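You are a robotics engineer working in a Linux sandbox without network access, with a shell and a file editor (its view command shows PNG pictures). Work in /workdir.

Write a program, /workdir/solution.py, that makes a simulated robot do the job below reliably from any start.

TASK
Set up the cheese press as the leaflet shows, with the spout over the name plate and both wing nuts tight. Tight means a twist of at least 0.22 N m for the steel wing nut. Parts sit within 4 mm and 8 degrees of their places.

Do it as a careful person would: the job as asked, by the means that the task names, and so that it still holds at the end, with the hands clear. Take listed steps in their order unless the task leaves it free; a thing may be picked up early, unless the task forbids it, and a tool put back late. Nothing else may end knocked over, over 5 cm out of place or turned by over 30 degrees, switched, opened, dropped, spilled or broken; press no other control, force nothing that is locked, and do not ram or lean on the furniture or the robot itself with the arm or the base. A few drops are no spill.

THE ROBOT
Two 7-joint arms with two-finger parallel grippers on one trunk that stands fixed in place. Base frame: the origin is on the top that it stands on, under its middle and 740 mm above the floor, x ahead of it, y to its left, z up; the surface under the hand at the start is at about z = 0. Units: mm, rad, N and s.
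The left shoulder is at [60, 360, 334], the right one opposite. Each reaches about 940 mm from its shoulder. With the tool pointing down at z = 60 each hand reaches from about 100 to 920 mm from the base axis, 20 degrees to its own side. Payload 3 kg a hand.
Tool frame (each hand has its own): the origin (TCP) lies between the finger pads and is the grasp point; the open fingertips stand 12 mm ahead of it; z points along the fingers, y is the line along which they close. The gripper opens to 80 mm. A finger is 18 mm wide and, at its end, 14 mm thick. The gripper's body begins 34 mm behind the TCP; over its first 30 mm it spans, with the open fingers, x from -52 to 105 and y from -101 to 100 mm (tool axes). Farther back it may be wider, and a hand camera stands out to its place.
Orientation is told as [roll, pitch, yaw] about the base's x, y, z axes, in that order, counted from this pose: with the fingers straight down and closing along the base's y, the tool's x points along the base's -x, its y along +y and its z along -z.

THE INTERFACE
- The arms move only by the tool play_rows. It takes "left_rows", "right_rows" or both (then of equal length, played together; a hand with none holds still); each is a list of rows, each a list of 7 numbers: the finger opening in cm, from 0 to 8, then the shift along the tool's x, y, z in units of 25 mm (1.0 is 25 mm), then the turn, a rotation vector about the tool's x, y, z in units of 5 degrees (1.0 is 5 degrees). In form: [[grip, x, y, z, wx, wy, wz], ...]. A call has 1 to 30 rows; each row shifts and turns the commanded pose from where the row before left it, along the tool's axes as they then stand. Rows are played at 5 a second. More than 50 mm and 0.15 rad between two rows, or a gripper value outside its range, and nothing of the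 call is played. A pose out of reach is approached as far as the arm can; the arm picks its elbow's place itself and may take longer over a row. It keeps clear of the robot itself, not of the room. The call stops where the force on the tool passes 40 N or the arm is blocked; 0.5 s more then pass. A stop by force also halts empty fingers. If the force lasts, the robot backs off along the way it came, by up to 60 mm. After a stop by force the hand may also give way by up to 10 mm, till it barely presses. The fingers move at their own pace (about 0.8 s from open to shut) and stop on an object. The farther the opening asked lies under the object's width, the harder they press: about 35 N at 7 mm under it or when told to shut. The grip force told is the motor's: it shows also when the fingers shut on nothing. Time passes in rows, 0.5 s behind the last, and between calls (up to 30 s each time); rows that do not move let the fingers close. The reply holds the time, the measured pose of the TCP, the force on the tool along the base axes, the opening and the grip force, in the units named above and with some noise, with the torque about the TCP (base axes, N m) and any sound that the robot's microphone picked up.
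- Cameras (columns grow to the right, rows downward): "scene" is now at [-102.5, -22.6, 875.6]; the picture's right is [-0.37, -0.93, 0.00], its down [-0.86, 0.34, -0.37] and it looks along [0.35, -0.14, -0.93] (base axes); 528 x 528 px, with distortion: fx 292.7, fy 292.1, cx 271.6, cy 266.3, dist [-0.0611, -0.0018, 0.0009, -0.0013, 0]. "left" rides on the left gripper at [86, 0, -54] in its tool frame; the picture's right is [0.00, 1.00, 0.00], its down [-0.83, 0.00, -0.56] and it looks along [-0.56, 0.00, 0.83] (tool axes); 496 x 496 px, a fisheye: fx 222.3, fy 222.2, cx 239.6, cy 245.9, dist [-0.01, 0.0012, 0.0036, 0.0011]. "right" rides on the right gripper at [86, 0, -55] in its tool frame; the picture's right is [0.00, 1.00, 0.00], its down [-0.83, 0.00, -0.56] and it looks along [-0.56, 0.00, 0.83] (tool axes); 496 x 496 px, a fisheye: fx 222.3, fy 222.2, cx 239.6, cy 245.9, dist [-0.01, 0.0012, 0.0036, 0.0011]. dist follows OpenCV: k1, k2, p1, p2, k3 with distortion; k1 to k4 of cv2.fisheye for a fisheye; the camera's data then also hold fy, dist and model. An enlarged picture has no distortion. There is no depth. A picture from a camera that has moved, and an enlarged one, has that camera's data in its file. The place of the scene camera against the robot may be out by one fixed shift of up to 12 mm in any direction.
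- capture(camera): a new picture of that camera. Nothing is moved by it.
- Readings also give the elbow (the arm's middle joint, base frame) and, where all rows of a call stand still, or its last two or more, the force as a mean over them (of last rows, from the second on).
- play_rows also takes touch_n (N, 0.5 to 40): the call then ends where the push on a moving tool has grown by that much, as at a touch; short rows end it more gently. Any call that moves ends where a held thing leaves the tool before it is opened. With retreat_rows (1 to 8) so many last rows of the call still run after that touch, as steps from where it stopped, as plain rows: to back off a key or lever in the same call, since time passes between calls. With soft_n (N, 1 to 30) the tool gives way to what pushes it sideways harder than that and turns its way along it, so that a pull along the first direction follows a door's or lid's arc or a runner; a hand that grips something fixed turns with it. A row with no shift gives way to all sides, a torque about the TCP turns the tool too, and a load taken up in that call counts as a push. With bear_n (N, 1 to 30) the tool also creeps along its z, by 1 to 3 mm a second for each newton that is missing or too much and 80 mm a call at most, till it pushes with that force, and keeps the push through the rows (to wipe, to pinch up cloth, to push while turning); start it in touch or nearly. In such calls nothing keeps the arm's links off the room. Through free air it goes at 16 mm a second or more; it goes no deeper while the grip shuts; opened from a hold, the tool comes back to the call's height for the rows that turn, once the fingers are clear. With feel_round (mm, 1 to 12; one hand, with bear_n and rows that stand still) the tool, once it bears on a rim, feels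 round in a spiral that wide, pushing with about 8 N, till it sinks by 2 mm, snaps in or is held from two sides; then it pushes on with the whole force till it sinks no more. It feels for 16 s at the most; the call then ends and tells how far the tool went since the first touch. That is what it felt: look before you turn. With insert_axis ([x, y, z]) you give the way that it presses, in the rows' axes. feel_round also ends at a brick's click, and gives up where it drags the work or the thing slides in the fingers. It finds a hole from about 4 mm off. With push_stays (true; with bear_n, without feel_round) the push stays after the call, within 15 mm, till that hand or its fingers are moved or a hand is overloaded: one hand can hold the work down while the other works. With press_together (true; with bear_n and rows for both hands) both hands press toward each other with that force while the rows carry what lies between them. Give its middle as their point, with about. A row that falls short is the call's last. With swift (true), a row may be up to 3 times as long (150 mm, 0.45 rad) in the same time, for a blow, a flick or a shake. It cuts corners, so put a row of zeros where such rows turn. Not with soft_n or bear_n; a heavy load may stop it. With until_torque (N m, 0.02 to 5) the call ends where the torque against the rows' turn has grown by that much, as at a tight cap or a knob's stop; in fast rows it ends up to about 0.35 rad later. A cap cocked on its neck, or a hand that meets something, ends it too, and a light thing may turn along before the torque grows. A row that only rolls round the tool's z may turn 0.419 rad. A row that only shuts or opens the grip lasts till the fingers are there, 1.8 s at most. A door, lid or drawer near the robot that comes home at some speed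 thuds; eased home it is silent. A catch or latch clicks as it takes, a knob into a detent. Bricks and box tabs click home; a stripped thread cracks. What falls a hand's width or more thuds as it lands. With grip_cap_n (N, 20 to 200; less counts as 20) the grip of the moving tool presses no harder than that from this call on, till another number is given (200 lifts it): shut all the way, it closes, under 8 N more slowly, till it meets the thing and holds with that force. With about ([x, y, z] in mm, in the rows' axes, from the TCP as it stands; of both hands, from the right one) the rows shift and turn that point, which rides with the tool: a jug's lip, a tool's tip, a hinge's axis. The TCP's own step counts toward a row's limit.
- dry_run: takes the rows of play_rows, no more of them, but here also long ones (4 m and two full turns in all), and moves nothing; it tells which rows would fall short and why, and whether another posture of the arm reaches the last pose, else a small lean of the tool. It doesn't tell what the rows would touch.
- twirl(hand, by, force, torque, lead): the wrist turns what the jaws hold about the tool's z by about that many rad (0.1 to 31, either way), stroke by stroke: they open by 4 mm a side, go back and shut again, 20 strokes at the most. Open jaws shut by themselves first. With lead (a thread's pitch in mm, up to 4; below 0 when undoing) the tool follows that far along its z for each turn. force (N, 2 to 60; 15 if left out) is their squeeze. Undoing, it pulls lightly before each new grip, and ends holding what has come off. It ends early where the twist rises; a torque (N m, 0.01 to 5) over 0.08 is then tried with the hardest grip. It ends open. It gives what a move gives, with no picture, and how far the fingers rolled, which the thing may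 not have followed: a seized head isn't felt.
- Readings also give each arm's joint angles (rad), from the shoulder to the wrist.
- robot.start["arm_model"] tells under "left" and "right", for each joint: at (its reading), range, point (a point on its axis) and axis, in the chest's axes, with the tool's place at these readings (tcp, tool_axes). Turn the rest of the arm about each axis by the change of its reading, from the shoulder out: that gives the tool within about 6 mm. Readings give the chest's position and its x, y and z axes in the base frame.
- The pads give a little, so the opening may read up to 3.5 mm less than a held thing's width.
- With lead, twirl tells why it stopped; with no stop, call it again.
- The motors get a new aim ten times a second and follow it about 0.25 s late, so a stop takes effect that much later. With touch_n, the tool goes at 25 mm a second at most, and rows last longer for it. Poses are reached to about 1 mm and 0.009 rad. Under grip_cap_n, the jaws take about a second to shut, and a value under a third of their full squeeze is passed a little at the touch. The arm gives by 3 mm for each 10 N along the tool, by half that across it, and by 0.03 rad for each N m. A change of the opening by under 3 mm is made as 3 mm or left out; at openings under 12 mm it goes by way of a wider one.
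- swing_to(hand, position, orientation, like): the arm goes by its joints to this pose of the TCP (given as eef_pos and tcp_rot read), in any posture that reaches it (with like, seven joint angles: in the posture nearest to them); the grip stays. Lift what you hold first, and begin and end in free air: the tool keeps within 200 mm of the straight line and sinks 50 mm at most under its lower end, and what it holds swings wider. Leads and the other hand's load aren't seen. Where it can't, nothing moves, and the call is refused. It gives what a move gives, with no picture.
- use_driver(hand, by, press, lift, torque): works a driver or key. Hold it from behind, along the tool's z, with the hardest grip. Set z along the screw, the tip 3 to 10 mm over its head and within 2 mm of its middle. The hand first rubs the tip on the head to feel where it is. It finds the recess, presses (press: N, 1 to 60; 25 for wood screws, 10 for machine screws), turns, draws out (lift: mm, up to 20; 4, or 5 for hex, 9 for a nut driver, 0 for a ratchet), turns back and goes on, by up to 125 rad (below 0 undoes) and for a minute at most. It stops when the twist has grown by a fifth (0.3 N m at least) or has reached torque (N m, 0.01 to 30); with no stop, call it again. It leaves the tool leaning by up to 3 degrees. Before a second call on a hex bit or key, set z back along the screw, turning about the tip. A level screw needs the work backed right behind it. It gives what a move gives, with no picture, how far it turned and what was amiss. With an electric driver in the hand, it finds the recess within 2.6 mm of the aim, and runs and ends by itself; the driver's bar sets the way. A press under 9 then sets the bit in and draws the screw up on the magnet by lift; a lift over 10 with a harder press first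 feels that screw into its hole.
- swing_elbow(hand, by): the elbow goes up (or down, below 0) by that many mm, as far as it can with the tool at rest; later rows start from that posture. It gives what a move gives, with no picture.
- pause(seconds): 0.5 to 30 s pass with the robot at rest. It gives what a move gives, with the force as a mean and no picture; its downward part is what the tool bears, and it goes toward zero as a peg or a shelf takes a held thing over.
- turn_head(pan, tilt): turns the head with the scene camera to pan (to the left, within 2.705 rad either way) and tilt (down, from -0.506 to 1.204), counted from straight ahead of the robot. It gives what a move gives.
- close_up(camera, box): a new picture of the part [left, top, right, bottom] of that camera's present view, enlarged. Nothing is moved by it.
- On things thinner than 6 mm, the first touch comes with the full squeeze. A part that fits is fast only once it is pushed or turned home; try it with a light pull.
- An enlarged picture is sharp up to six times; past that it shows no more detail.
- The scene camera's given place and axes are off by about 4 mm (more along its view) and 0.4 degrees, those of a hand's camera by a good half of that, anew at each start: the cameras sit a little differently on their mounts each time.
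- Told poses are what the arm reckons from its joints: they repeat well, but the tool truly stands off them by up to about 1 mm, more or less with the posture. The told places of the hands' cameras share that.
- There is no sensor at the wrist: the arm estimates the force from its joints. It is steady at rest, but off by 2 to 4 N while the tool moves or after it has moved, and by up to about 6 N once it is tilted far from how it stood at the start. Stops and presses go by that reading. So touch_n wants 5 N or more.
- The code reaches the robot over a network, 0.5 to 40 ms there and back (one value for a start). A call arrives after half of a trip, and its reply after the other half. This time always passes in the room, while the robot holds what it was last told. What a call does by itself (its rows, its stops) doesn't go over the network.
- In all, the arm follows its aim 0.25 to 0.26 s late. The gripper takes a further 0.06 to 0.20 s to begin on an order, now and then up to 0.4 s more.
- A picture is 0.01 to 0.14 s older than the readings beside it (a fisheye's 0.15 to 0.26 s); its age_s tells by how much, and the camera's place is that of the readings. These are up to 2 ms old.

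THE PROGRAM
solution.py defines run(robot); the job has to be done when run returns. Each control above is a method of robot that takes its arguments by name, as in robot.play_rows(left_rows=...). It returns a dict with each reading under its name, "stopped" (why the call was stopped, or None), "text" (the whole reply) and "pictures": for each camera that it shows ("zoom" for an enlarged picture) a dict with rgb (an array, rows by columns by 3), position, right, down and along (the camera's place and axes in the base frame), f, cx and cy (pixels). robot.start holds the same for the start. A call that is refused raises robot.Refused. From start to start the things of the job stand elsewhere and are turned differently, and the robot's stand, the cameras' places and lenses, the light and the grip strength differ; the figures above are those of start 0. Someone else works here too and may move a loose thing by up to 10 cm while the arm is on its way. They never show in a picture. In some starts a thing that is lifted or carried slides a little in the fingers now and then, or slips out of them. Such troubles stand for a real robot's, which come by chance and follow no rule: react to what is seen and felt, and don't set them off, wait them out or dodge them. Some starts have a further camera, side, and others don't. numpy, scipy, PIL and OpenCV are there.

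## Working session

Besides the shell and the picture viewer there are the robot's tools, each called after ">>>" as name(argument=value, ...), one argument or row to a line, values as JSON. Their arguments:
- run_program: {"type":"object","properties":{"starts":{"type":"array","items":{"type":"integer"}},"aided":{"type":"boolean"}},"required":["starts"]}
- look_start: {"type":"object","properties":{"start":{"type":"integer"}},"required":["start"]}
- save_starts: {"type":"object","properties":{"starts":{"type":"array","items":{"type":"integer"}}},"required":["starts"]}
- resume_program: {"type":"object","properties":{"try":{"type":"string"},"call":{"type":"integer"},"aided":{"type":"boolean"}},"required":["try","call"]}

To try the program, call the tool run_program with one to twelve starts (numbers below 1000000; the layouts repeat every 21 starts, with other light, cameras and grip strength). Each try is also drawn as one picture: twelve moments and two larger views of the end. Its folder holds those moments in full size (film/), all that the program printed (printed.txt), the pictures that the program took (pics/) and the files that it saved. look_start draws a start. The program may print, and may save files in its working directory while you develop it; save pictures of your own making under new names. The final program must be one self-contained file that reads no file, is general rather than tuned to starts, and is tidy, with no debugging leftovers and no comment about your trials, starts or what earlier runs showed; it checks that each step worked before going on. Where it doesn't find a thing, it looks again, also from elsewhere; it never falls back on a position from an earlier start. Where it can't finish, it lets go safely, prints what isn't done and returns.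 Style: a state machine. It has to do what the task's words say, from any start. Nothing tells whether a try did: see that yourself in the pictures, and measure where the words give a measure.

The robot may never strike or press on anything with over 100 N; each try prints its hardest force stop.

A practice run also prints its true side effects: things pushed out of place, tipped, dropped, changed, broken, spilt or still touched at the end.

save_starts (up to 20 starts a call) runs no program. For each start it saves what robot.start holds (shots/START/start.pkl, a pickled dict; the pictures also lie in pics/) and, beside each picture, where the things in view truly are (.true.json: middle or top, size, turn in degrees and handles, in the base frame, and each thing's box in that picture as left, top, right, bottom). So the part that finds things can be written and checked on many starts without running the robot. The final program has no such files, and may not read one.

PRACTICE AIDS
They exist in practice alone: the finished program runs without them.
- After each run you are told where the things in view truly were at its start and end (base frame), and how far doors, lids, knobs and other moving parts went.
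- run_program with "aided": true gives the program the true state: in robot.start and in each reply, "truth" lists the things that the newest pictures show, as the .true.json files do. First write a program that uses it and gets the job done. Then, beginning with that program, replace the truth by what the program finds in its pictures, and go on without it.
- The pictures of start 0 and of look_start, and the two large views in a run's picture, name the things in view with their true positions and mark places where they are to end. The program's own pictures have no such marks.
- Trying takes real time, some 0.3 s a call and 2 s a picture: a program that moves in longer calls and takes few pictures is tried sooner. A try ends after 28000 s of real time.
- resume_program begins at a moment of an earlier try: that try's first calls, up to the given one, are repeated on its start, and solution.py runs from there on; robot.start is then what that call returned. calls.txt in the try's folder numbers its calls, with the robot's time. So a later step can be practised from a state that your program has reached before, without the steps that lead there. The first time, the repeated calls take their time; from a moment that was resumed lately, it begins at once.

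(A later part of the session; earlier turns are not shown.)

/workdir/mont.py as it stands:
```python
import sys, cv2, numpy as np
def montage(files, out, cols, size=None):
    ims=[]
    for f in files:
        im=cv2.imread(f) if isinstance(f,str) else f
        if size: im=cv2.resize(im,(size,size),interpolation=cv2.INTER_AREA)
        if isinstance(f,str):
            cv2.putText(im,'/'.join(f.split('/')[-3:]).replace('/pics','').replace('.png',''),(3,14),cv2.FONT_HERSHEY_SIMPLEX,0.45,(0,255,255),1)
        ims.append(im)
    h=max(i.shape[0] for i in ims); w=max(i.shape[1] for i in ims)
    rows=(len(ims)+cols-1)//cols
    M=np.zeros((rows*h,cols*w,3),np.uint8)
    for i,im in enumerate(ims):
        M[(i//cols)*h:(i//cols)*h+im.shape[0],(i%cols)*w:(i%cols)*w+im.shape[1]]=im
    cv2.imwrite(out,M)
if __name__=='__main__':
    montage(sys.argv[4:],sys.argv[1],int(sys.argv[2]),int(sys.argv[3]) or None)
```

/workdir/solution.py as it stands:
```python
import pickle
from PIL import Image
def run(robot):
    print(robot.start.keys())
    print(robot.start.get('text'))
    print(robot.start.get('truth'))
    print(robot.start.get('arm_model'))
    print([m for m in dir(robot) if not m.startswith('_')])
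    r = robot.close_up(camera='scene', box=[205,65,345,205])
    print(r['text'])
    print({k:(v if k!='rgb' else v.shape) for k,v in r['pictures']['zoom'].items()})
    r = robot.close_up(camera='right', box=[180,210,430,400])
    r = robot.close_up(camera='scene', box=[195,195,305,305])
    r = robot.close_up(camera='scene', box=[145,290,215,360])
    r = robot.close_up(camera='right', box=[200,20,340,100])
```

View /workdir/pics/m1.png

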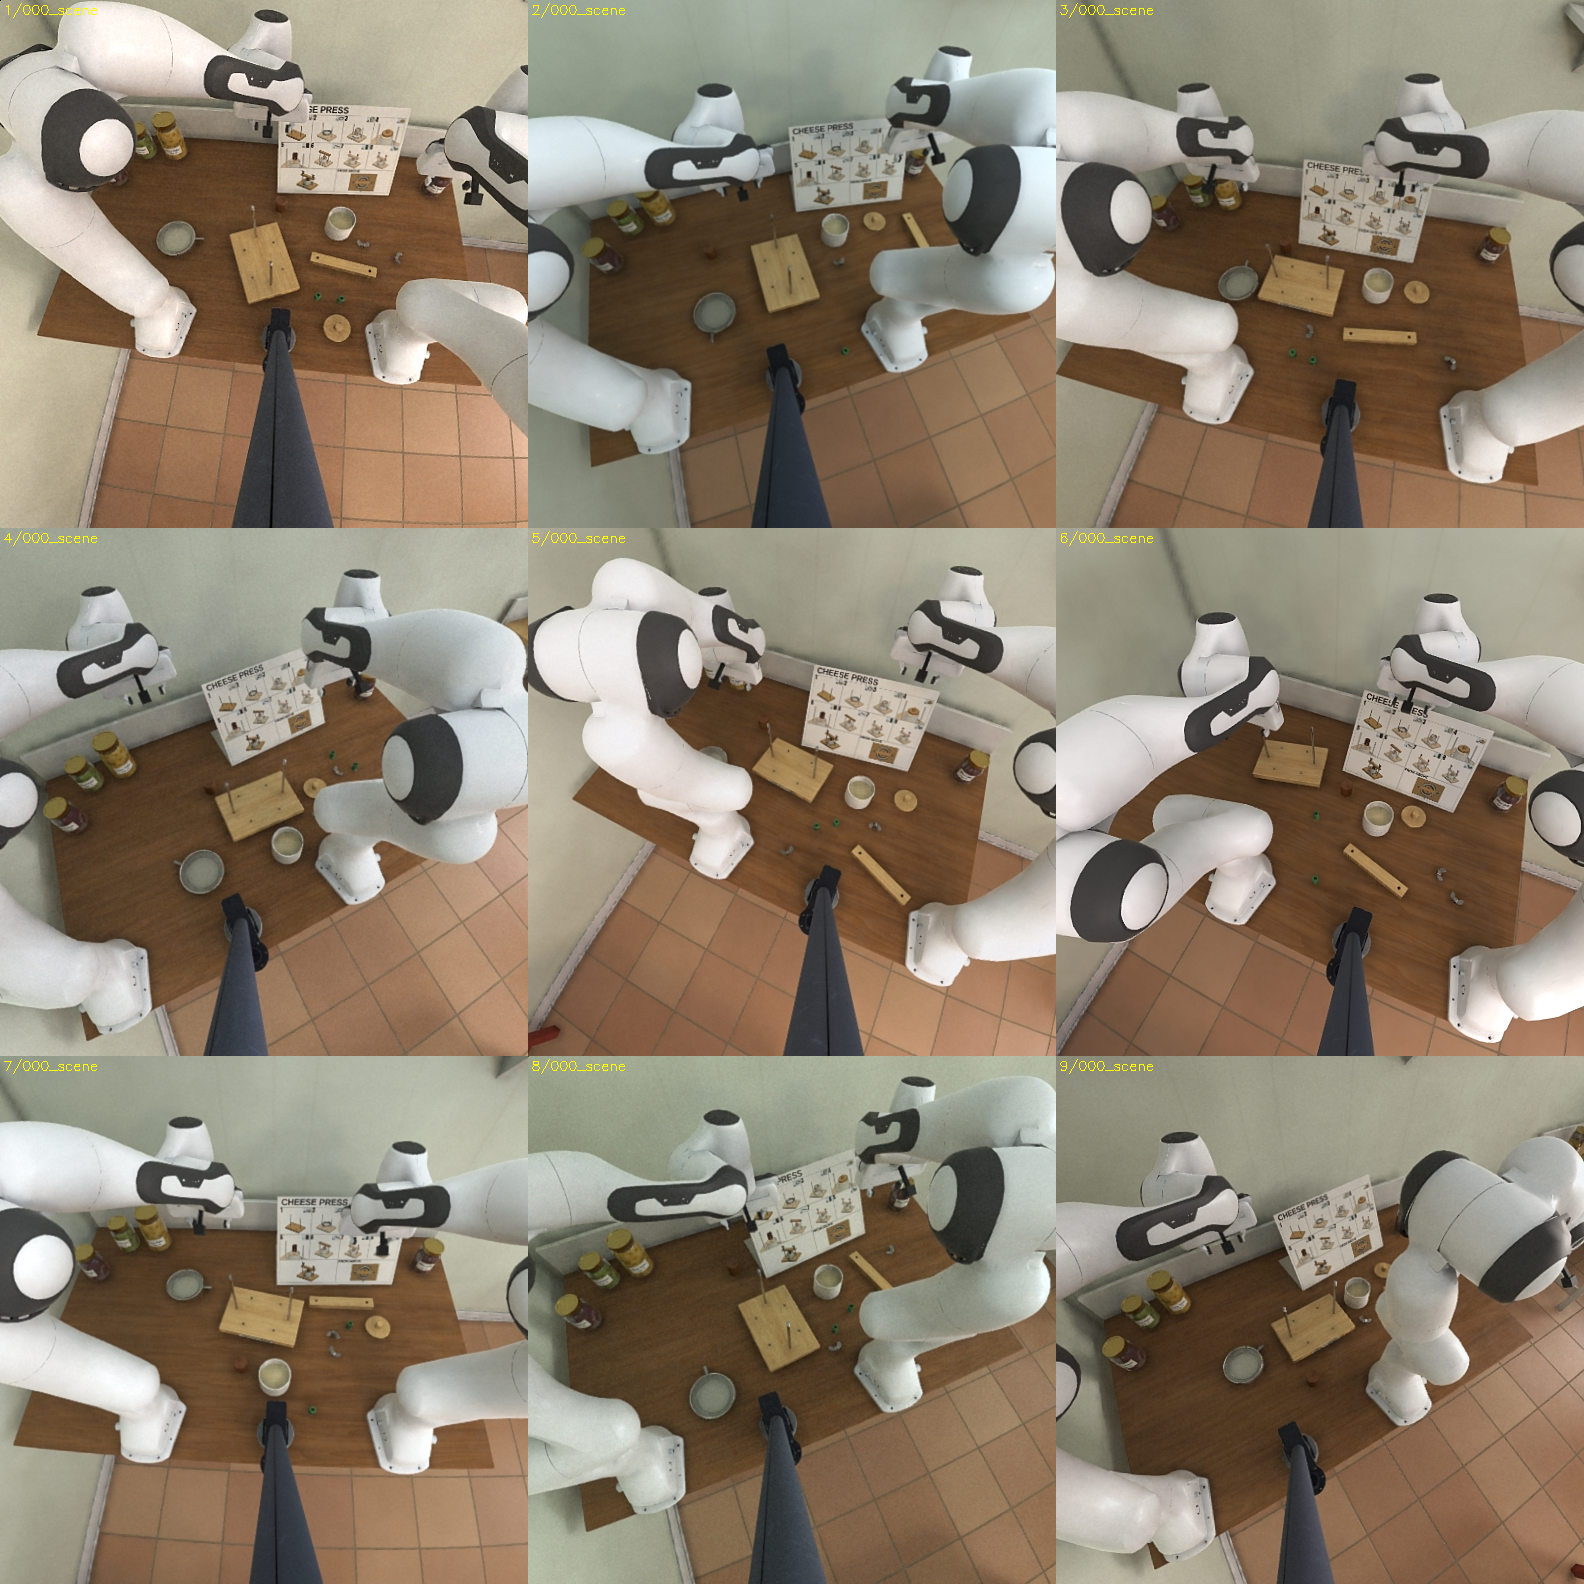

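```bash
cd /workdir; python3 -c "import matplotlib; print(matplotlib.__version__)"; pip list 2>/dev/null; cat > lay.py <<'EOF'
import pickle, json, glob, numpy as np, cv2
from mont import montage
def things(s):
    T = {}
    for f in glob.glob(f'shots/{s}/pics/*.true.json'):
        for t in json.load(open(f))['things']:
            T[(t['name'],tuple(t['centre']))] = t
    return list(T.values())
if __name__=='__main__':
  ims=[]
  for s in range(20):
    st = pickle.load(open(f'shots/{s}/start.pkl','rb'))
    im=np.full((210,400,3),255,np.uint8)
    k=0.21
    P=lambda x,y:(int(200-y*k),int(175-x*k))
    cnt={}
    for t in things(s):
        c=t['centre']; a=np.radians(t['yaw']); sx,sy,_=t['size']
        cnt[t['name']]=cnt.get(t['name'],0)+1
        R=np.array([[np.cos(a),-np.sin(a)],[np.sin(a),np.cos(a)]])
        col={'press base':(0,140,200),'drip tray':(120,120,120),'curd hoop':(200,200,0),'follower disc':(0,200,255),'pusher block':(0,0,140),'press beam':(0,100,255),'press spring':(0,160,0),'steel wing nut':(255,0,0)}.get(t['name'],(200,0,200))
        if t['name'] in('curd hoop','follower disc','pusher block','press spring','canning jar'):
            cv2.circle(im,P(*c[:2]),max(2,int(sx/2*k)),col,-1)
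        else:
            pts=[P(*(np.array(c[:2])+R@np.array([i*sx/2,j*sy/2]))) for i,j in((1,1),(1,-1),(-1,-1),(-1,1))]
            cv2.fillPoly(im,[np.array(pts)],col)
            if t['name']=='press base': cv2.line(im,P(*c[:2]),P(*(np.array(c[:2])+R@np.array([0,-85]))),(0,0,0),2)
    for y in(360,-360): cv2.circle(im,P(60,y),int(90*k),(0,0,0),1)
    cv2.circle(im,P(0,0),3,(0,0,0),1)
    cv2.putText(im,str(s),(3,14),0,0.5,(0,0,0),1); cv2.rectangle(im,(0,0),(399,209),(0,0,0),1)
    ims.append(im)
    print(s,sum(v for k_,v in cnt.items() if k_ not in('canning jar',)), {k_:v for k_,v in cnt.items() if k_ not in ('canning jar','press base','drip tray','curd hoop','follower disc','pusher block','press beam','cheese press leaflet')}, [(t['tilt']) for t in things(s) if 'nut' in t['name'] or 'spring' in t['name']], [ (t['centre'][:2],t['yaw']) for t in things(s) if t['name']=='press base'])
  montage(ims,'pics/lay.png',4)
EOF
python3 lay.py
```

```text
0 11 {'press spring': 2, 'steel wing nut': 2} [0, 0, 90, 90] [([311.0, -94.0], -93.0)]
1 11 {'press spring': 2, 'steel wing nut': 2} [0, 0, 90, 90] [([245.0, 73.0], -157.0)]
2 11 {'press spring': 2, 'steel wing nut': 2} [0, 0, 90, 90] [([323.0, -91.0], 180.0)]
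3 11 {'press spring': 2, 'steel wing nut': 2} [0, 0, 90, 90] [([366.0, 195.0], -93.0)]
4 11 {'press spring': 2, 'steel wing nut': 2} [0, 0, 90, 90] [([325.0, -199.0], 89.0)]
5 11 {'press spring': 2, 'steel wing nut': 2} [0, 0, 90, 90] [([368.0, 265.0], -96.0)]
6 11 {'press spring': 2, 'steel wing nut': 2} [0, 0, 90, 90] [([482.0, 424.0], 103.0)]
7 11 {'press spring': 2, 'steel wing nut': 2} [0, 0, 90, 90] [([372.0, 57.0], -101.0)]
8 11 {'press spring': 2, 'steel wing nut': 2} [0, 0, 90, 90] [([284.0, -100.0], 6.0)]
9 10 {'press spring': 2, 'steel wing nut': 2} [0, 0, 90, 90] [([351.0, -224.0], -87.0)]
10 10 {'press spring': 1, 'steel wing nut': 2} [0, 90, 90] [([363.0, -135.0], -105.0)]
11 11 {'press spring': 2, 'steel wing nut': 2} [0, 0, 90, 90] [([198.0, -12.0], 176.0)]
12 11 {'press spring': 2, 'steel wing nut': 2} [0, 0, 90, 90] [([373.0, 246.0], 180.0)]
13 9 {'press spring': 1, 'steel wing nut': 2} [0, 90, 90] [([286.0, -72.0], 2.0)]
14 11 {'press spring': 2, 'steel wing nut': 2} [0, 0, 90, 90] [([336.0, 163.0], -104.0)]
15 11 {'press spring': 2, 'steel wing nut': 2} [0, 0, 90, 90] [([387.0, 276.0], 76.0)]
16 11 {'press spring': 2, 'steel wing nut': 2} [0, 0, 90, 90] [([350.0, 180.0], 22.0)]
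17 11 {'press spring': 2, 'steel wing nut': 2} [0, 0, 90, 90] [([380.0, 171.0], -81.0)]
18 11 {'press spring': 2, 'steel wing nut': 2} [0, 0, 90, 90] [([234.0, -178.0], 0.0)]
19 11 {'press spring': 2, 'steel wing nut': 2} [0, 0, 90, 90] [([219.0, 22.0], 17.0)]Traceback (most recent call last):
  File "<string>", line 1, in <module>
    import matplotlib; print(matplotlib.__version__)
    ^^^^^^^^^^^^^^^^^
ModuleNotFoundError: No module named 'matplotlib'
```

View /workdir/pics/lay.png

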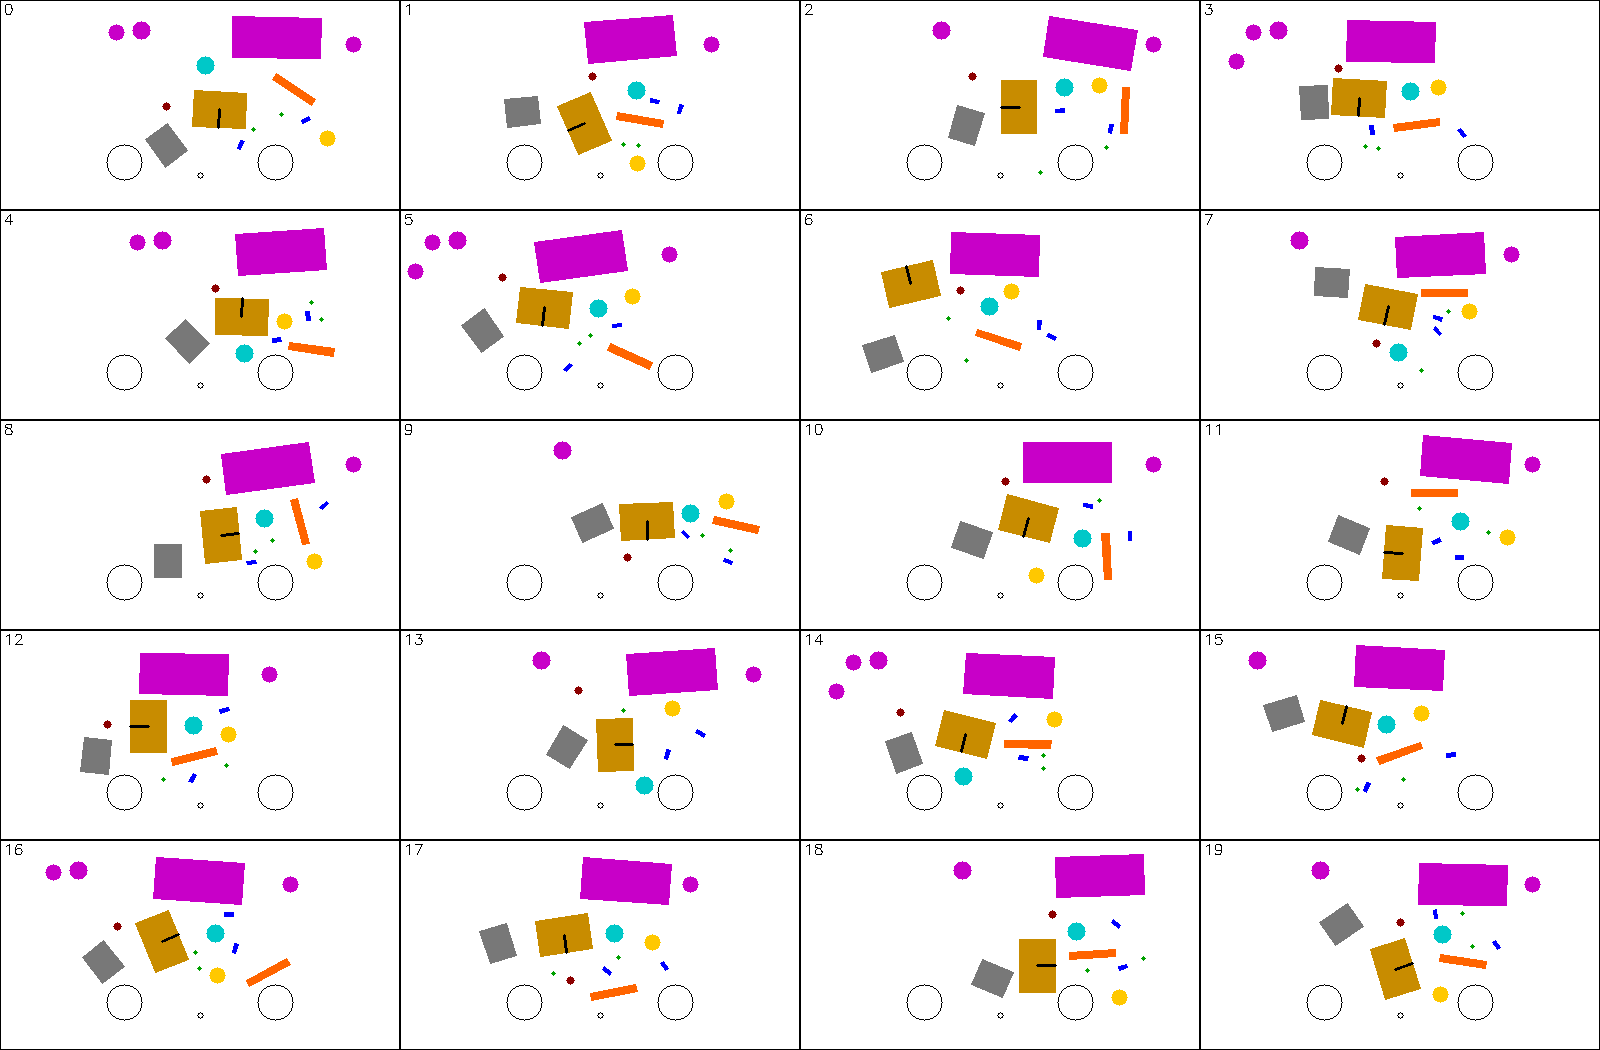

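```bash
mkdir -p /workdir/dev; cd /workdir; cat > dev/x0.py <<'EOF'
import numpy as np, time, cv2, pickle
from scipy.spatial.transform import Rotation as Rot
R0 = np.diag([-1.,1.,-1.])
def rpy2R(rpy): return Rot.from_euler('xyz', rpy).as_matrix() @ R0
def R2rpy(R): return Rot.from_matrix(R @ R0.T).as_euler('xyz')
def rot(axis, a): 
    axis=np.array(axis,float); return Rot.from_rotvec(axis/np.linalg.norm(axis)*a).as_matrix()
def down(yaw, pitch=0.): return rot([0,0,1],yaw) @ rot([0,1,0],pitch) @ R0
class X:
    def __init__(s, robot):
        s.r=robot; s.last=robot.start; s.grip={'left':8.,'right':8.}; s.n=0
        for h in s.grip:
            g=robot.start[h+'_finger_gap']
            s.grip[h]=0. if robot.start[h+'_grasp_force']>5 else min(8.,g/10)
    def call(s, name, **kw):
        t=time.time()
        r=getattr(s.r,name)(**kw)
        s.n+=1
        if 'left_eef_pos' in r: s.last=r
        s.dt=time.time()-t
        return r
    def pose(s,h): return np.array(s.last[h+'_eef_pos'],float), rpy2R(s.last[h+'_tcp_rot'])
    def rows(s,h,p,R,step=40,ang=0.14,grip=None):
        p0,Ra=s.pose(h); p=np.array(p,float)
        rv=Rot.from_matrix(Ra.T@R).as_rotvec()
        n=int(max(1,np.ceil(np.linalg.norm(p-p0)/step),np.ceil(np.linalg.norm(rv)/ang)))
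        out=[]; Rc=Ra
        for i in range(n):
            d=Rc.T@((p-p0)/n)
            out.append([s.grip[h] if grip is None else grip]+list(d/25)+list(np.degrees(rv/n)/5))
            Rc=Rc@Rot.from_rotvec(rv/n).as_matrix()
        return [[float(v) for v in r] for r in out]
    def go(s,h,p,R,step=40,ang=0.14,tag='',**kw):
        rows=s.rows(h,p,R,step,ang)
        for i in range(0,len(rows),30):
            r=s.call('play_rows',**{h+'_rows':rows[i:i+30]},**kw)
            if r['stopped']: break
        s.show(h,tag,r,p)
        return r
    def show(s,h,tag,r,p=None):
        print(s.n,tag,h,'t',r.get('time'),'real %.1f'%s.dt,'pos',r[h+'_eef_pos'],'want',None if p is None else np.round(p,1).tolist(),'rot',r[h+'_tcp_rot'],'F',r[h+'_wrist_force'],'T',r[h+'_wrist_torque'],'gap',r[h+'_finger_gap'],r[h+'_grasp_force'],'q',r[h+'_joint angles'],'stop',r['stopped'])
    def swing(s,h,p,R,like=None,tag=''):
        kw={} if like is None else {'like':[float(v) for v in like]}
        r=s.call('swing_to',hand=h,position=[float(v) for v in p],orientation=[float(v) for v in R2rpy(R)],**kw)
        s.show(h,'swing '+tag,r,p); return r
    def setgrip(s,h,g,**kw):
        s.grip[h]=g
        r=s.call('play_rows',**{h+'_rows':[[g,0,0,0,0,0,0]]},**kw); s.show(h,'grip',r); return r
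    def zoom_at(s,cam,pic,P,half):
        u,v=project(pic,np.array(P,float))
        r=s.call('close_up',camera=cam,box=[int(u-half),int(v-half),int(u+half),int(v+half)])
        return r['pictures']['zoom']
    def cap(s,cam): return s.call('capture',camera=cam)['pictures'][cam]
def project(pic,P):
    d=P-np.array(pic['position'])
    x,y,z=d@np.array(pic['right']),d@np.array(pic['down']),d@np.array(pic['along'])
    k=pic.get('dist')
    if pic.get('model')=='fisheye':
        r=np.hypot(x,y); th=np.arctan2(r,z); td=th*(1+k[0]*th**2+k[1]*th**4+k[2]*th**6+k[3]*th**8)
        a,b=x/r*td,y/r*td
    else:
        a,b=x/z,y/z
        if k is not None:
            r2=a*a+b*b; g=1+k[0]*r2+k[1]*r2*r2+k[4]*r2**3
            a,b=a*g+2*k[2]*a*b+k[3]*(r2+2*a*a), b*g+k[2]*(r2+2*b*b)+2*k[3]*a*b
    return pic['cx']+pic['f']*a, pic['cy']+pic.get('fy',pic['f'])*b
EOF
cat > dev/e1.py <<'EOF'
def run(robot):
    x=X(robot)
    r=x.go('right',[430,-400,300],down(0))
    print(r['text']); print(r.keys(), r['pictures'].keys())
    # leaflet
    x.go('right',[430,-365,300],down(0,-0.35))
    pic=x.cap('right')
    r=x.call('capture',camera='scene'); print(r['text'], r.keys())
    x.go('right',[400,-600,330],down(0))
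    x.call('turn_head',pan=-0.45,tilt=0.8)
    pic=x.cap('scene')
    for P in ([690,-215,195],[690,-315,195],[690,-415,195],[690,-515,195],[630,-215,120],[630,-315,120],[630,-415,120],[630,-515,120],[580,-260,45],[580,-470,45]):
        x.zoom_at('scene',pic,P,22)
    # nut, spring
    x.go('right',[300,-504,100],down(0))
    pic=x.cap('right')
    x.zoom_at('right',pic,[261,-504,9],42)
    x.go('right',[330,-387,110],down(0))
    pic=x.cap('right')
    x.zoom_at('right',pic,[288,-387,16],42)
    x.go('right',[400,-448,160],down(0))
    pic=x.cap('right')
    x.zoom_at('right',pic,[407,-448,11],100)
    x.go('right',[330,-620,160],down(-0.5))
    pic=x.cap('right')
    x.zoom_at('right',pic,[173,-608,18],50)
    x.go('left',[380,158,300],down(0))
    x.go('left',[380,158,130],down(0))
    pic=x.cap('left')
    x.zoom_at('left',pic,[327,158,26],50)
    x.go('left',[380,158,300],down(0))
    x.go('left',[380,-60,300],down(0))
    pic=x.cap('left')
    x.zoom_at('left',pic,[311,-94,20],80)
    x.zoom_at('left',pic,[316,-2,210],42)
    x.zoom_at('left',pic,[522,-27,50],42)
EOF
cat dev/x0.py dev/e1.py > solution.py
```

```text
(no output)
```

>>> run_program(
  starts=[0],
  aided=true,
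)

```text
start 0: the program ran to its end; ended at 20 s after 39 calls; force stops 0; side effects: none; picture: runs/003_start0/film.png
truly, at the start (base frame, mm): press base middle [311.0, -94.0, 110.0], turned -93.0 degrees; drip tray middle [141.0, 159.0, 10.0], turned -54.0 degrees; curd hoop middle [522.0, -27.0, 38.0], turned 119.0 degrees; follower disc middle [173.0, -608.0, 18.0], turned -178.0 degrees; pusher block middle [327.0, 158.0, 26.0], turned -165.0 degrees; press beam middle [407.0, -448.0, 11.0], turned 57.0 degrees; press spring middle [288.0, -387.0, 16.0], turned 48.0 degrees; press spring middle [215.0, -255.0, 16.0], turned 158.0 degrees; steel wing nut middle [142.0, -194.0, 9.0], turned -22.0 degrees; steel wing nut middle [261.0, -504.0, 9.0], turned 119.0 degrees; cheese press leaflet middle [653.0, -365.0, 133.0], turned -91.0 degrees; canning jar middle [690.0, 280.0, 84.0], turned -76.0 degrees; canning jar middle [620.0, -730.0, 63.0], turned -104.0 degrees; canning jar middle [680.0, 400.0, 63.0], turned -90.0 degrees
truly, at the end (base frame, mm): press base middle [311.0, -94.0, 110.0], turned -93.0 degrees; drip tray middle [141.0, 159.0, 10.0], turned -54.0 degrees; curd hoop middle [522.0, -27.0, 38.0], turned 119.0 degrees; follower disc middle [173.0, -608.0, 18.0], turned -178.0 degrees; pusher block middle [327.0, 158.0, 26.0], turned -165.0 degrees; press beam middle [407.0, -448.0, 11.0], turned 57.0 degrees; press spring middle [288.0, -387.0, 16.0], turned 48.0 degrees; press spring middle [215.0, -255.0, 16.0], turned 158.0 degrees; steel wing nut middle [142.0, -194.0, 9.0], turned -22.0 degrees; steel wing nut middle [261.0, -504.0, 9.0], turned 119.0 degrees; canning jar middle [620.0, -730.0, 63.0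], turned -104.0 degrees; cheese press leaflet middle [653.0, -365.0, 133.0], turned -91.0 degrees
cp_rot', 'right_wrist_force', 'right_wrist_torque', 'right_finger_gap', 'right_grasp_force', 'right_joint angles', 'right_elbow', "right joints allow a turn about the tool's z of", 'chest position', 'chest axes', 'head pan, tilt', 'truth', 'pictures']) dict_keys([])
2  right t 2.3 real 0.9 pos [430.6, -365.7, 300.3] want [430, -365, 300] rot [0.007, -0.352, -0.005] F [-1.2, -1.6, 2.3] T [0.05, -0.03, 0.21] gap 80.0 0.1 q [-0.138, -0.703, 0.145, 2.909, 0.185, 0.583, -0.141] stop None
taken dict_keys(['stopped', 'text', 'taken', 'truth', 'pictures'])
5  right t 4.0 real 1.3 pos [399.9, -599.3, 330.7] want [400, -600, 330] rot [-0.002, 0.005, -0.003] F [-1.4, 0.2, 1.4] T [0.08, 0.05, 0.15] gap 80.0 0.2 q [-0.405, -0.403, -0.194, 2.485, -0.091, 1.058, -0.536] stop None
18  right t 8.4 real 2.6 pos [299.4, -504.1, 100.0] want [300, -504, 100] rot [0.0, 0.0, -0.002] F [-0.2, 0.0, 3.2] T [-0.12, 0.06, 0.24] gap 80.0 0.1 q [0.316, -0.325, -1.15, 3.033, -0.899, 0.38, 0.051] stop None
21  right t 9.2 real 0.7 pos [299.6, -504.2, 100.3] want [330, -387, 110] rot [0.0, 0.0, -0.002] F [-0.2, 0.0, 3.2] T [-0.13, 0.05, 0.24] gap 80.0 0.0 q [0.316, -0.325, -1.148, 3.033, -0.897, 0.382, 0.049] stop None
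24  right t 10.7 real 1.3 pos [400.3, -446.8, 159.9] want [400, -448, 160] rot [0.0, 0.0, -0.002] F [-1.2, -1.1, 1.2] T [0.05, -0.2, 0.01] gap 80.0 0.1 q [0.611, -0.394, -0.988, 2.845, -0.597, 0.609, 0.171] stop None
27  right t 13.0 real 2.1 pos [331.0, -620.2, 159.7] want [330, -620, 160] rot [-0.002, 0.0, -0.494] F [-0.2, -0.2, 1.8] T [0.11, 0.04, -0.03] gap 80.0 0.0 q [0.305, -0.386, -1.185, 2.765, -0.639, 0.628, 0.183] stop None
30  left t 14.8 real 1.7 pos [379.6, 158.3, 299.8] want [380, 158, 300] rot [-0.002, -0.004, 0.002] F [1.9, -0.7, -2.1] T [0.0, 0.25, -0.22] gap 80.0 0.1 q [0.445, -0.492, 0.115, 2.651, 0.065, 0.977, 0.511] stop None
31  left t 16.3 real 1.3 pos [379.3, 158.1, 130.1] want [380, 158, 130] rot [0.002, 0.007, -0.007] F [-0.1, -0.5, -0.4] T [0.0, 0.06, 0.02] gap 80.0 0.0 q [0.415, -0.072, 0.154, 2.794, 0.03, 0.424, 0.534] stop None
34  left t 17.8 real 1.3 pos [379.7, 158.8, 300.6] want [380, 158, 300] rot [0.0, 0.0, 0.0] F [-0.7, 0.1, -1.0] T [-0.16, 0.05, -0.14] gap 80.0 0.1 q [0.452, -0.492, 0.106, 2.648, 0.061, 0.984, 0.513] stop None
35  left t 19.7 real 1.6 pos [380.6, -61.1, 299.4] want [380, -60, 300] rot [0.002, -0.005, 0.002] F [0.6, 0.4, -0.8] T [0.01, 0.31, -0.15] gap 80.0 0.1 q [0.55, -0.023, 0.37, 2.182, 0.003, 0.979, 0.92] stop None
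```

```bash
cd /workdir; d=$(ls -d runs/* | tail -1); echo $d; cat $d/printed.txt | cut -c1-420; ls $d/pics/*.png | xargs -n1 basename | tr '\n' ' '
```

```text
runs/003_start0
1  right t 1.2 real 0.9 pos [429.5, -400.0, 300.1] want [430, -400, 300] rot [-0.003, -0.002, 0.002] F [-0.1, -0.7, 2.9] T [0.03, 0.09, 0.14] gap 80.0 0.0 q [-0.232, -0.515, 0.124, 2.665, 0.068, 0.986, -0.164] stop None
time: 1.2
left_eef_pos: [586.4, 100.3, 343.2]
left_tcp_rot: [0.0, 0.0, 0.002]
left_wrist_force: [0.2, -0.3, -0.8]
left_wrist_torque: [-0.04, 0.06, 0.0]
left_finger_gap: 80.0
left_grasp_force: 0.0
left_joint angles: [0.4, 0.11, 0.061, 1.901, -0.007, 1.131, 0.464]
left_elbow: [165.0, 310.0, 638.8]
right_eef_pos: [429.5, -400.0, 300.1]
right_tcp_rot: [-0.003, -0.002, 0.002]
right_wrist_force: [-0.1, -0.7, 2.9]
right_wrist_torque: [0.03, 0.09, 0.14]
right_finger_gap: 80.0
right_grasp_force: 0.0
right_joint angles: [-0.232, -0.515, 0.124, 2.665, 0.068, 0.986, -0.164]
right_elbow: [-20.0, -331.0, 648.9]
right joints allow a turn about the tool's z of: [2.967, -4.363]
chest position: [0.0, -0.2, 334.2]
chest axes: [[1.0, 0.0, 0.0], [0.0, 1.0, 0.0], [0.0, 0.0, 1.0]]
head pan, tilt: [-0.375, 1.187]
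dict_keys(['stopped', 'text', 'time', 'left_eef_pos', 'left_tcp_rot', 'left_wrist_force', 'left_wrist_torque', 'left_finger_gap', 'left_grasp_force', 'left_joint angles', 'left_elbow', 'right_eef_pos', 'right_tcp_rot', 'right_wrist_force', 'right_wrist_torque', 'right_finger_gap', 'right_grasp_force', 'right_joint angles', 'right_elbow', "right joints allow a turn about the tool's z of", 'chest position', 'chest axes
2  right t 2.3 real 0.9 pos [430.6, -365.7, 300.3] want [430, -365, 300] rot [0.007, -0.352, -0.005] F [-1.2, -1.6, 2.3] T [0.05, -0.03, 0.21] gap 80.0 0.1 q [-0.138, -0.703, 0.145, 2.909, 0.185, 0.583, -0.141] stop None
taken dict_keys(['stopped', 'text', 'taken', 'truth', 'pictures'])
5  right t 4.0 real 1.3 pos [399.9, -599.3, 330.7] want [400, -600, 330] rot [-0.002, 0.005, -0.003] F [-1.4, 0.2, 1.4] T [0.08, 0.05, 0.15] gap 80.0 0.2 q [-0.405, -0.403, -0.194, 2.485, -0.091, 1.058, -0.536] stop None
18  right t 8.4 real 2.6 pos [299.4, -504.1, 100.0] want [300, -504, 100] rot [0.0, 0.0, -0.002] F [-0.2, 0.0, 3.2] T [-0.12, 0.06, 0.24] gap 80.0 0.1 q [0.316, -0.325, -1.15, 3.033, -0.899, 0.38, 0.051] stop None
21  right t 9.2 real 0.7 pos [299.6, -504.2, 100.3] want [330, -387, 110] rot [0.0, 0.0, -0.002] F [-0.2, 0.0, 3.2] T [-0.13, 0.05, 0.24] gap 80.0 0.0 q [0.316, -0.325, -1.148, 3.033, -0.897, 0.382, 0.049] stop None
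24  right t 10.7 real 1.3 pos [400.3, -446.8, 159.9] want [400, -448, 160] rot [0.0, 0.0, -0.002] F [-1.2, -1.1, 1.2] T [0.05, -0.2, 0.01] gap 80.0 0.1 q [0.611, -0.394, -0.988, 2.845, -0.597, 0.609, 0.171] stop None
27  right t 13.0 real 2.1 pos [331.0, -620.2, 159.7] want [330, -620, 160] rot [-0.002, 0.0, -0.494] F [-0.2, -0.2, 1.8] T [0.11, 0.04, -0.03] gap 80.0 0.0 q [0.305, -0.386, -1.185, 2.765, -0.639, 0.628, 0.183] stop None
30  left t 14.8 real 1.7 pos [379.6, 158.3, 299.8] want [380, 158, 300] rot [-0.002, -0.004, 0.002] F [1.9, -0.7, -2.1] T [0.0, 0.25, -0.22] gap 80.0 0.1 q [0.445, -0.492, 0.115, 2.651, 0.065, 0.977, 0.511] stop None
31  left t 16.3 real 1.3 pos [379.3, 158.1, 130.1] want [380, 158, 130] rot [0.002, 0.007, -0.007] F [-0.1, -0.5, -0.4] T [0.0, 0.06, 0.02] gap 80.0 0.0 q [0.415, -0.072, 0.154, 2.794, 0.03, 0.424, 0.534] stop None
34  left t 17.8 real 1.3 pos [379.7, 158.8, 300.6] want [380, 158, 300] rot [0.0, 0.0, 0.0] F [-0.7, 0.1, -1.0] T [-0.16, 0.05, -0.14] gap 80.0 0.1 q [0.452, -0.492, 0.106, 2.648, 0.061, 0.984, 0.513] stop None
35  left t 19.7 real 1.6 pos [380.6, -61.1, 299.4] want [380, -60, 300] rot [0.002, -0.005, 0.002] F [0.6, 0.4, -0.8] T [0.01, 0.31, -0.15] gap 80.0 0.1 q [0.55, -0.023, 0.37, 2.182, 0.003, 0.979, 0.92] stop None
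000_left.png 000_right.png 000_scene.png 003_right.png 004_scene.png 007_scene.png 008_zoom.png 009_zoom.png 010_zoom.png 011_zoom.png 012_zoom.png 013_zoom.png 014_zoom.png 015_zoom.png 016_zoom.png 017_zoom.png 019_right.png 020_zoom.png 022_right.png 023_zoom.png 026_right.png 027_zoom.png 029_right.png 030_zoom.png 034_left.png 035_zoom.png 038_left.png 039_zoom.png 040_zoom.png 041_zoom.png 
```

```bash
cd /workdir; d=runs/003_start0/pics; python3 mont.py pics/m1.png 4 400 $d/00{8,9}_zoom.png $d/01{0,1,2,3,4,5,6,7}_zoom.png $d/007_scene.png $d/003_right.png; python3 mont.py pics/m2.png 3 0 $d/{020,023,027,030,035,039,040,041}_zoom.png $d/019_right.png; cat runs/003_start0/calls.txt | tr '\n' ';'
```

```text
1 1.2 s play_rows;2 2.3 s play_rows;3 2.3 s capture;4 2.3 s capture;5 4.0 s play_rows;6 5.3 s turn_head;7 5.3 s capture;8 5.3 s close_up;9 5.4 s close_up;10 5.4 s close_up;11 5.4 s close_up;12 5.4 s close_up;13 5.4 s close_up;14 5.5 s close_up;15 5.5 s close_up;16 5.5 s close_up;17 5.5 s close_up;18 8.4 s play_rows;19 8.4 s capture;20 8.4 s close_up;21 9.2 s play_rows;22 9.2 s capture;23 9.2 s close_up;24 10.7 s play_rows;25 10.7 s capture;26 10.7 s close_up;27 13.0 s play_rows;28 13.0 s capture;29 13.0 s close_up;30 14.8 s play_rows;31 16.3 s play_rows;32 16.3 s capture;33 16.3 s close_up;34 17.8 s play_rows;35 19.7 s play_rows;36 19.7 s capture;37 19.7 s close_up;38 19.7 s close_up;39 19.8 s close_up;
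```

View /workdir/pics/m1.png

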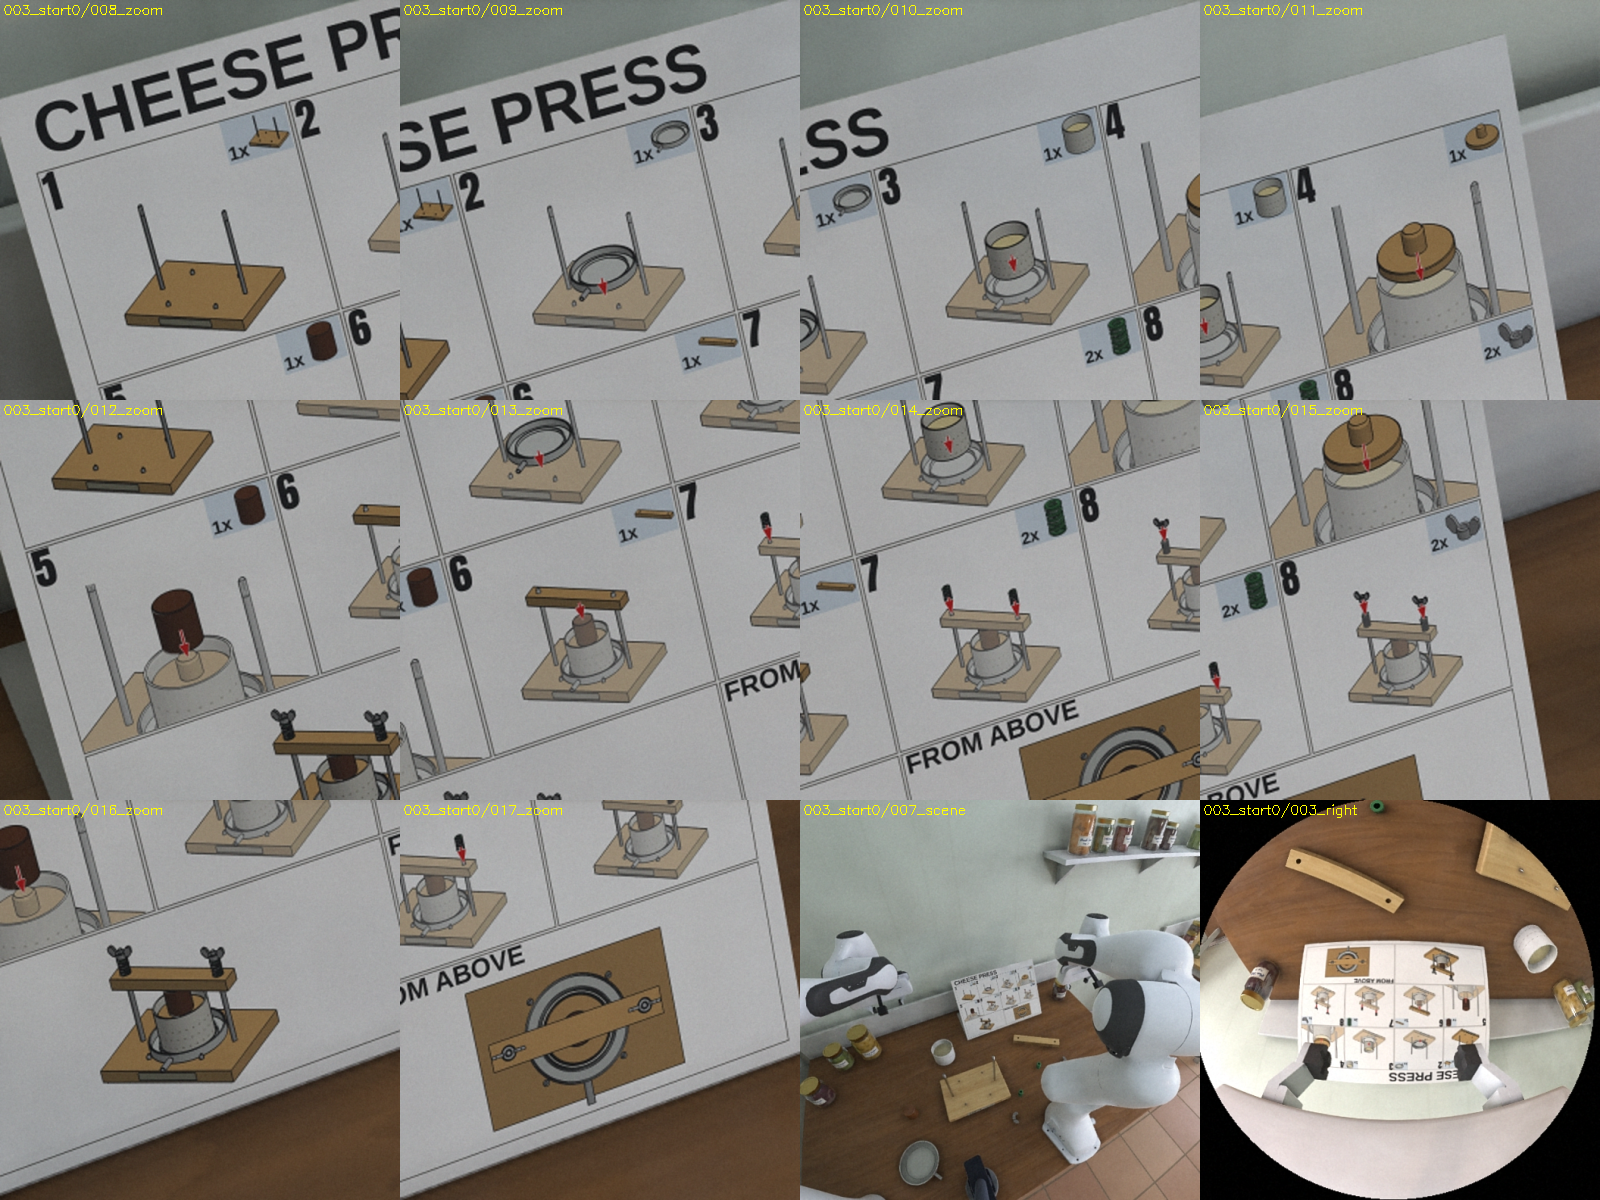

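View /workdir/pics/m2.png

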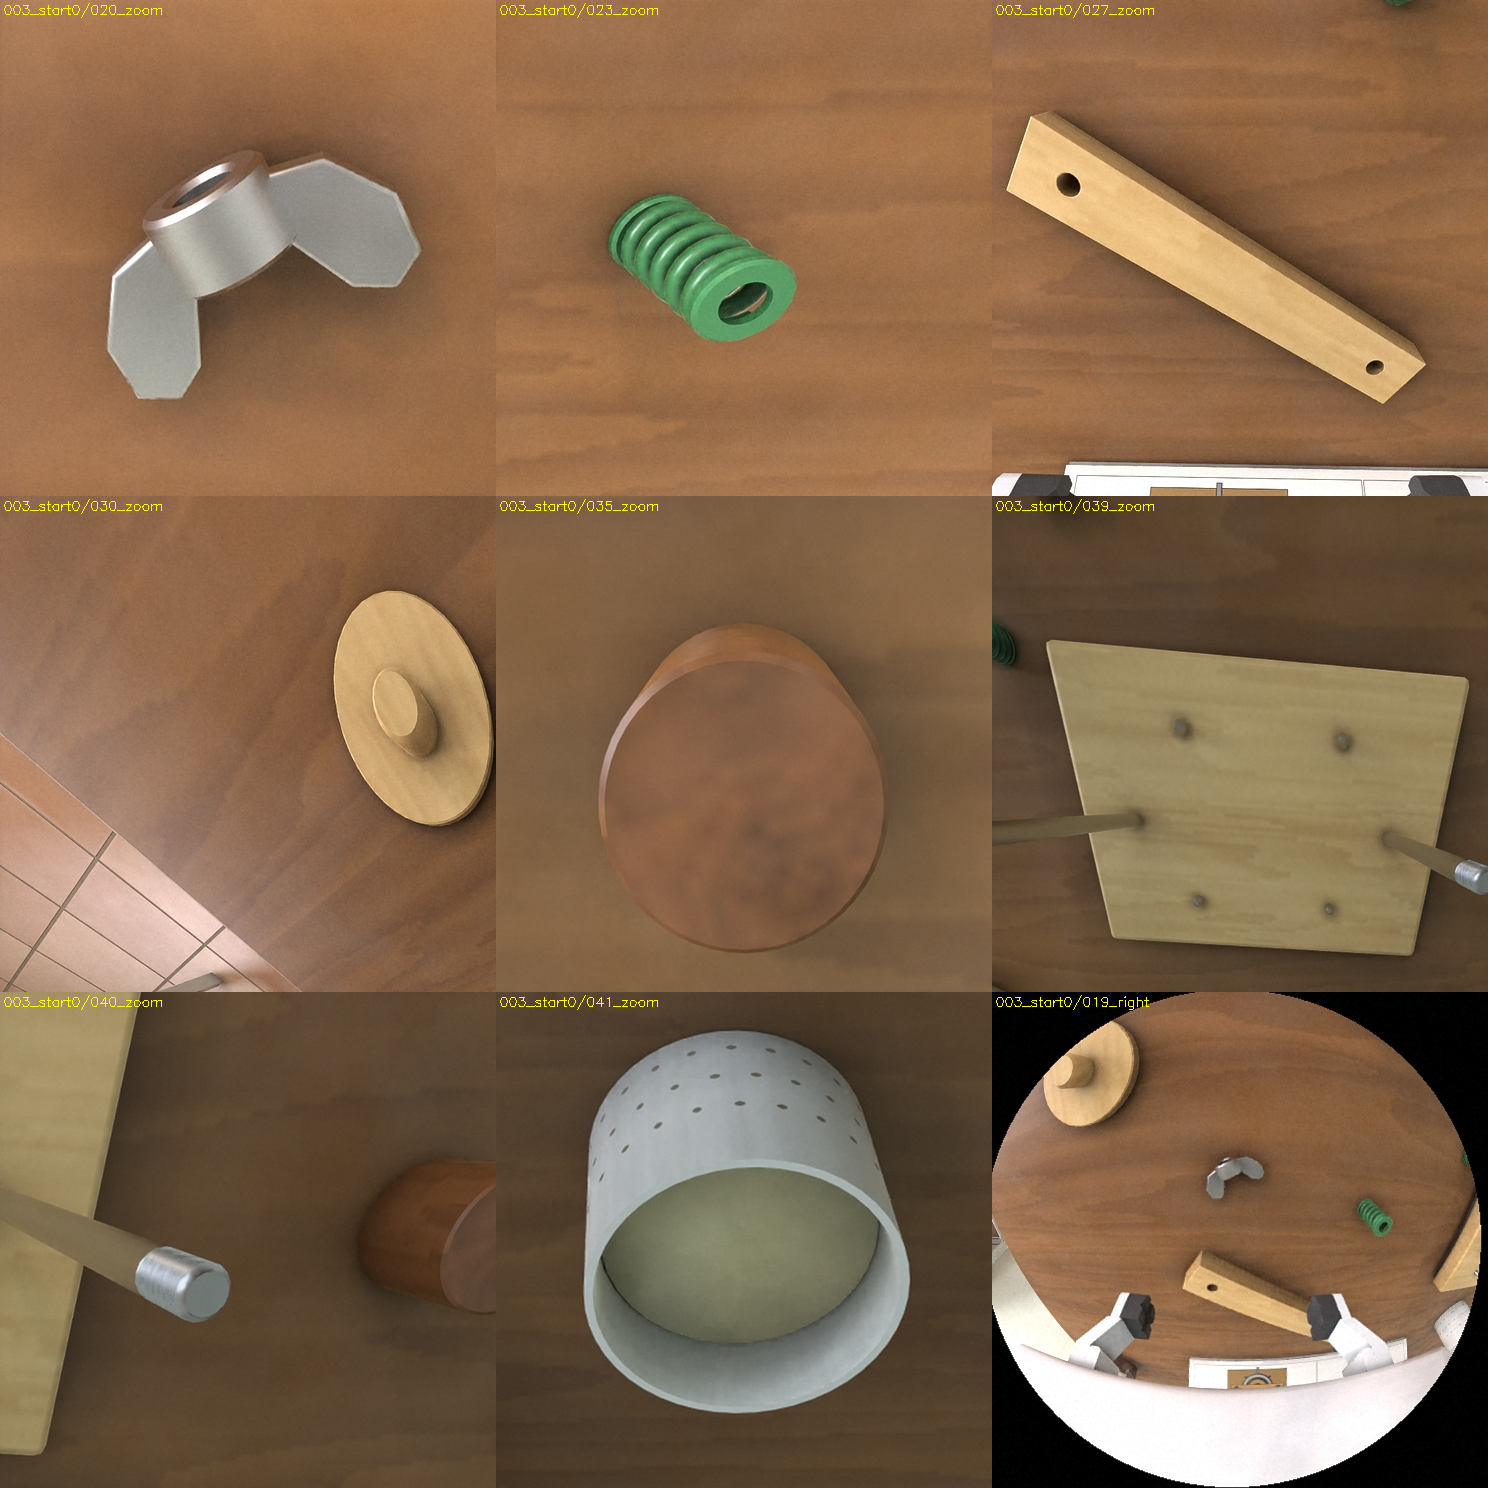

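```bash
cd /workdir; cat > dev/e2.py <<'EOF'
def run(robot):
    x=X(robot)
    def extra(r):
        print([l for l in r['text'].split('\n') if not l.split(':')[0].startswith(('left_','right_','chest','head','time'))])
    x.go('right',[400,-400,350],down(0))
    x.go('left',[400,150,400],down(0))
    # left camera looks along -y at the right gripper
    Rl=np.array([[0,0,1.],[1,0,0],[0,-1,0]]).T  # tool x up, z along -y
    Rl=np.column_stack([[0,0,1.],np.cross([0,-1,0],[0,0,1.]),[0,-1,0]])
    Rl=Rl@rot([0,1,0],0.59)
    r=x.swing('left',[400,50,400],Rl); extra(r)
    pic=x.cap('left')
    x.zoom_at('left',pic,[400,-400,430],75)
    x.zoom_at('left',pic,[400,-400,370],42)
    x.go('right',[400,-400,350],down(np.pi/2))
    pic=x.cap('left')
    x.zoom_at('left',pic,[400,-400,430],75)
    x.zoom_at('left',pic,[400,-400,370],42)
    x.setgrip('right',0.)
    x.zoom_at('left',pic,[400,-400,370],42)
    x.cap('right')
    x.cap('scene')
    x.go('right',[400,-400,350],down(-np.pi/2),ang=0.14)
    x.go('right',[400,-400,350],down(-np.pi/2),ang=0.14)
    x.zoom_at('left',pic,[400,-400,430],75)
    r=x.call('dry_run',right_rows=[[8,4,0,12,0,0,0]]); print(r)
    r=x.call('dry_run',right_rows=[[8,0,-9,12,0,0,0]]); print(r)
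    r=x.call('swing_elbow',hand='right',by=-60); x.show('right','elbow',r); extra(r)
    r=x.go('right',[500,-300,350],down(0)); extra(r)
    r=x.go('right',[400,-500,250],down(0)); extra(r)
    r=x.go('right',[230,-500,50],down(0)); extra(r)
    x.cap('scene')
EOF
cat dev/x0.py dev/e2.py > solution.py; cat > last.sh <<'EOF'
d=$(ls -d /workdir/runs/* | tail -1); echo $d; cut -c1-${1:-330} $d/printed.txt; ls $d/pics/*.png | xargs -n1 basename | tr '\n' ' '
EOF
```

```text
(no output)
```

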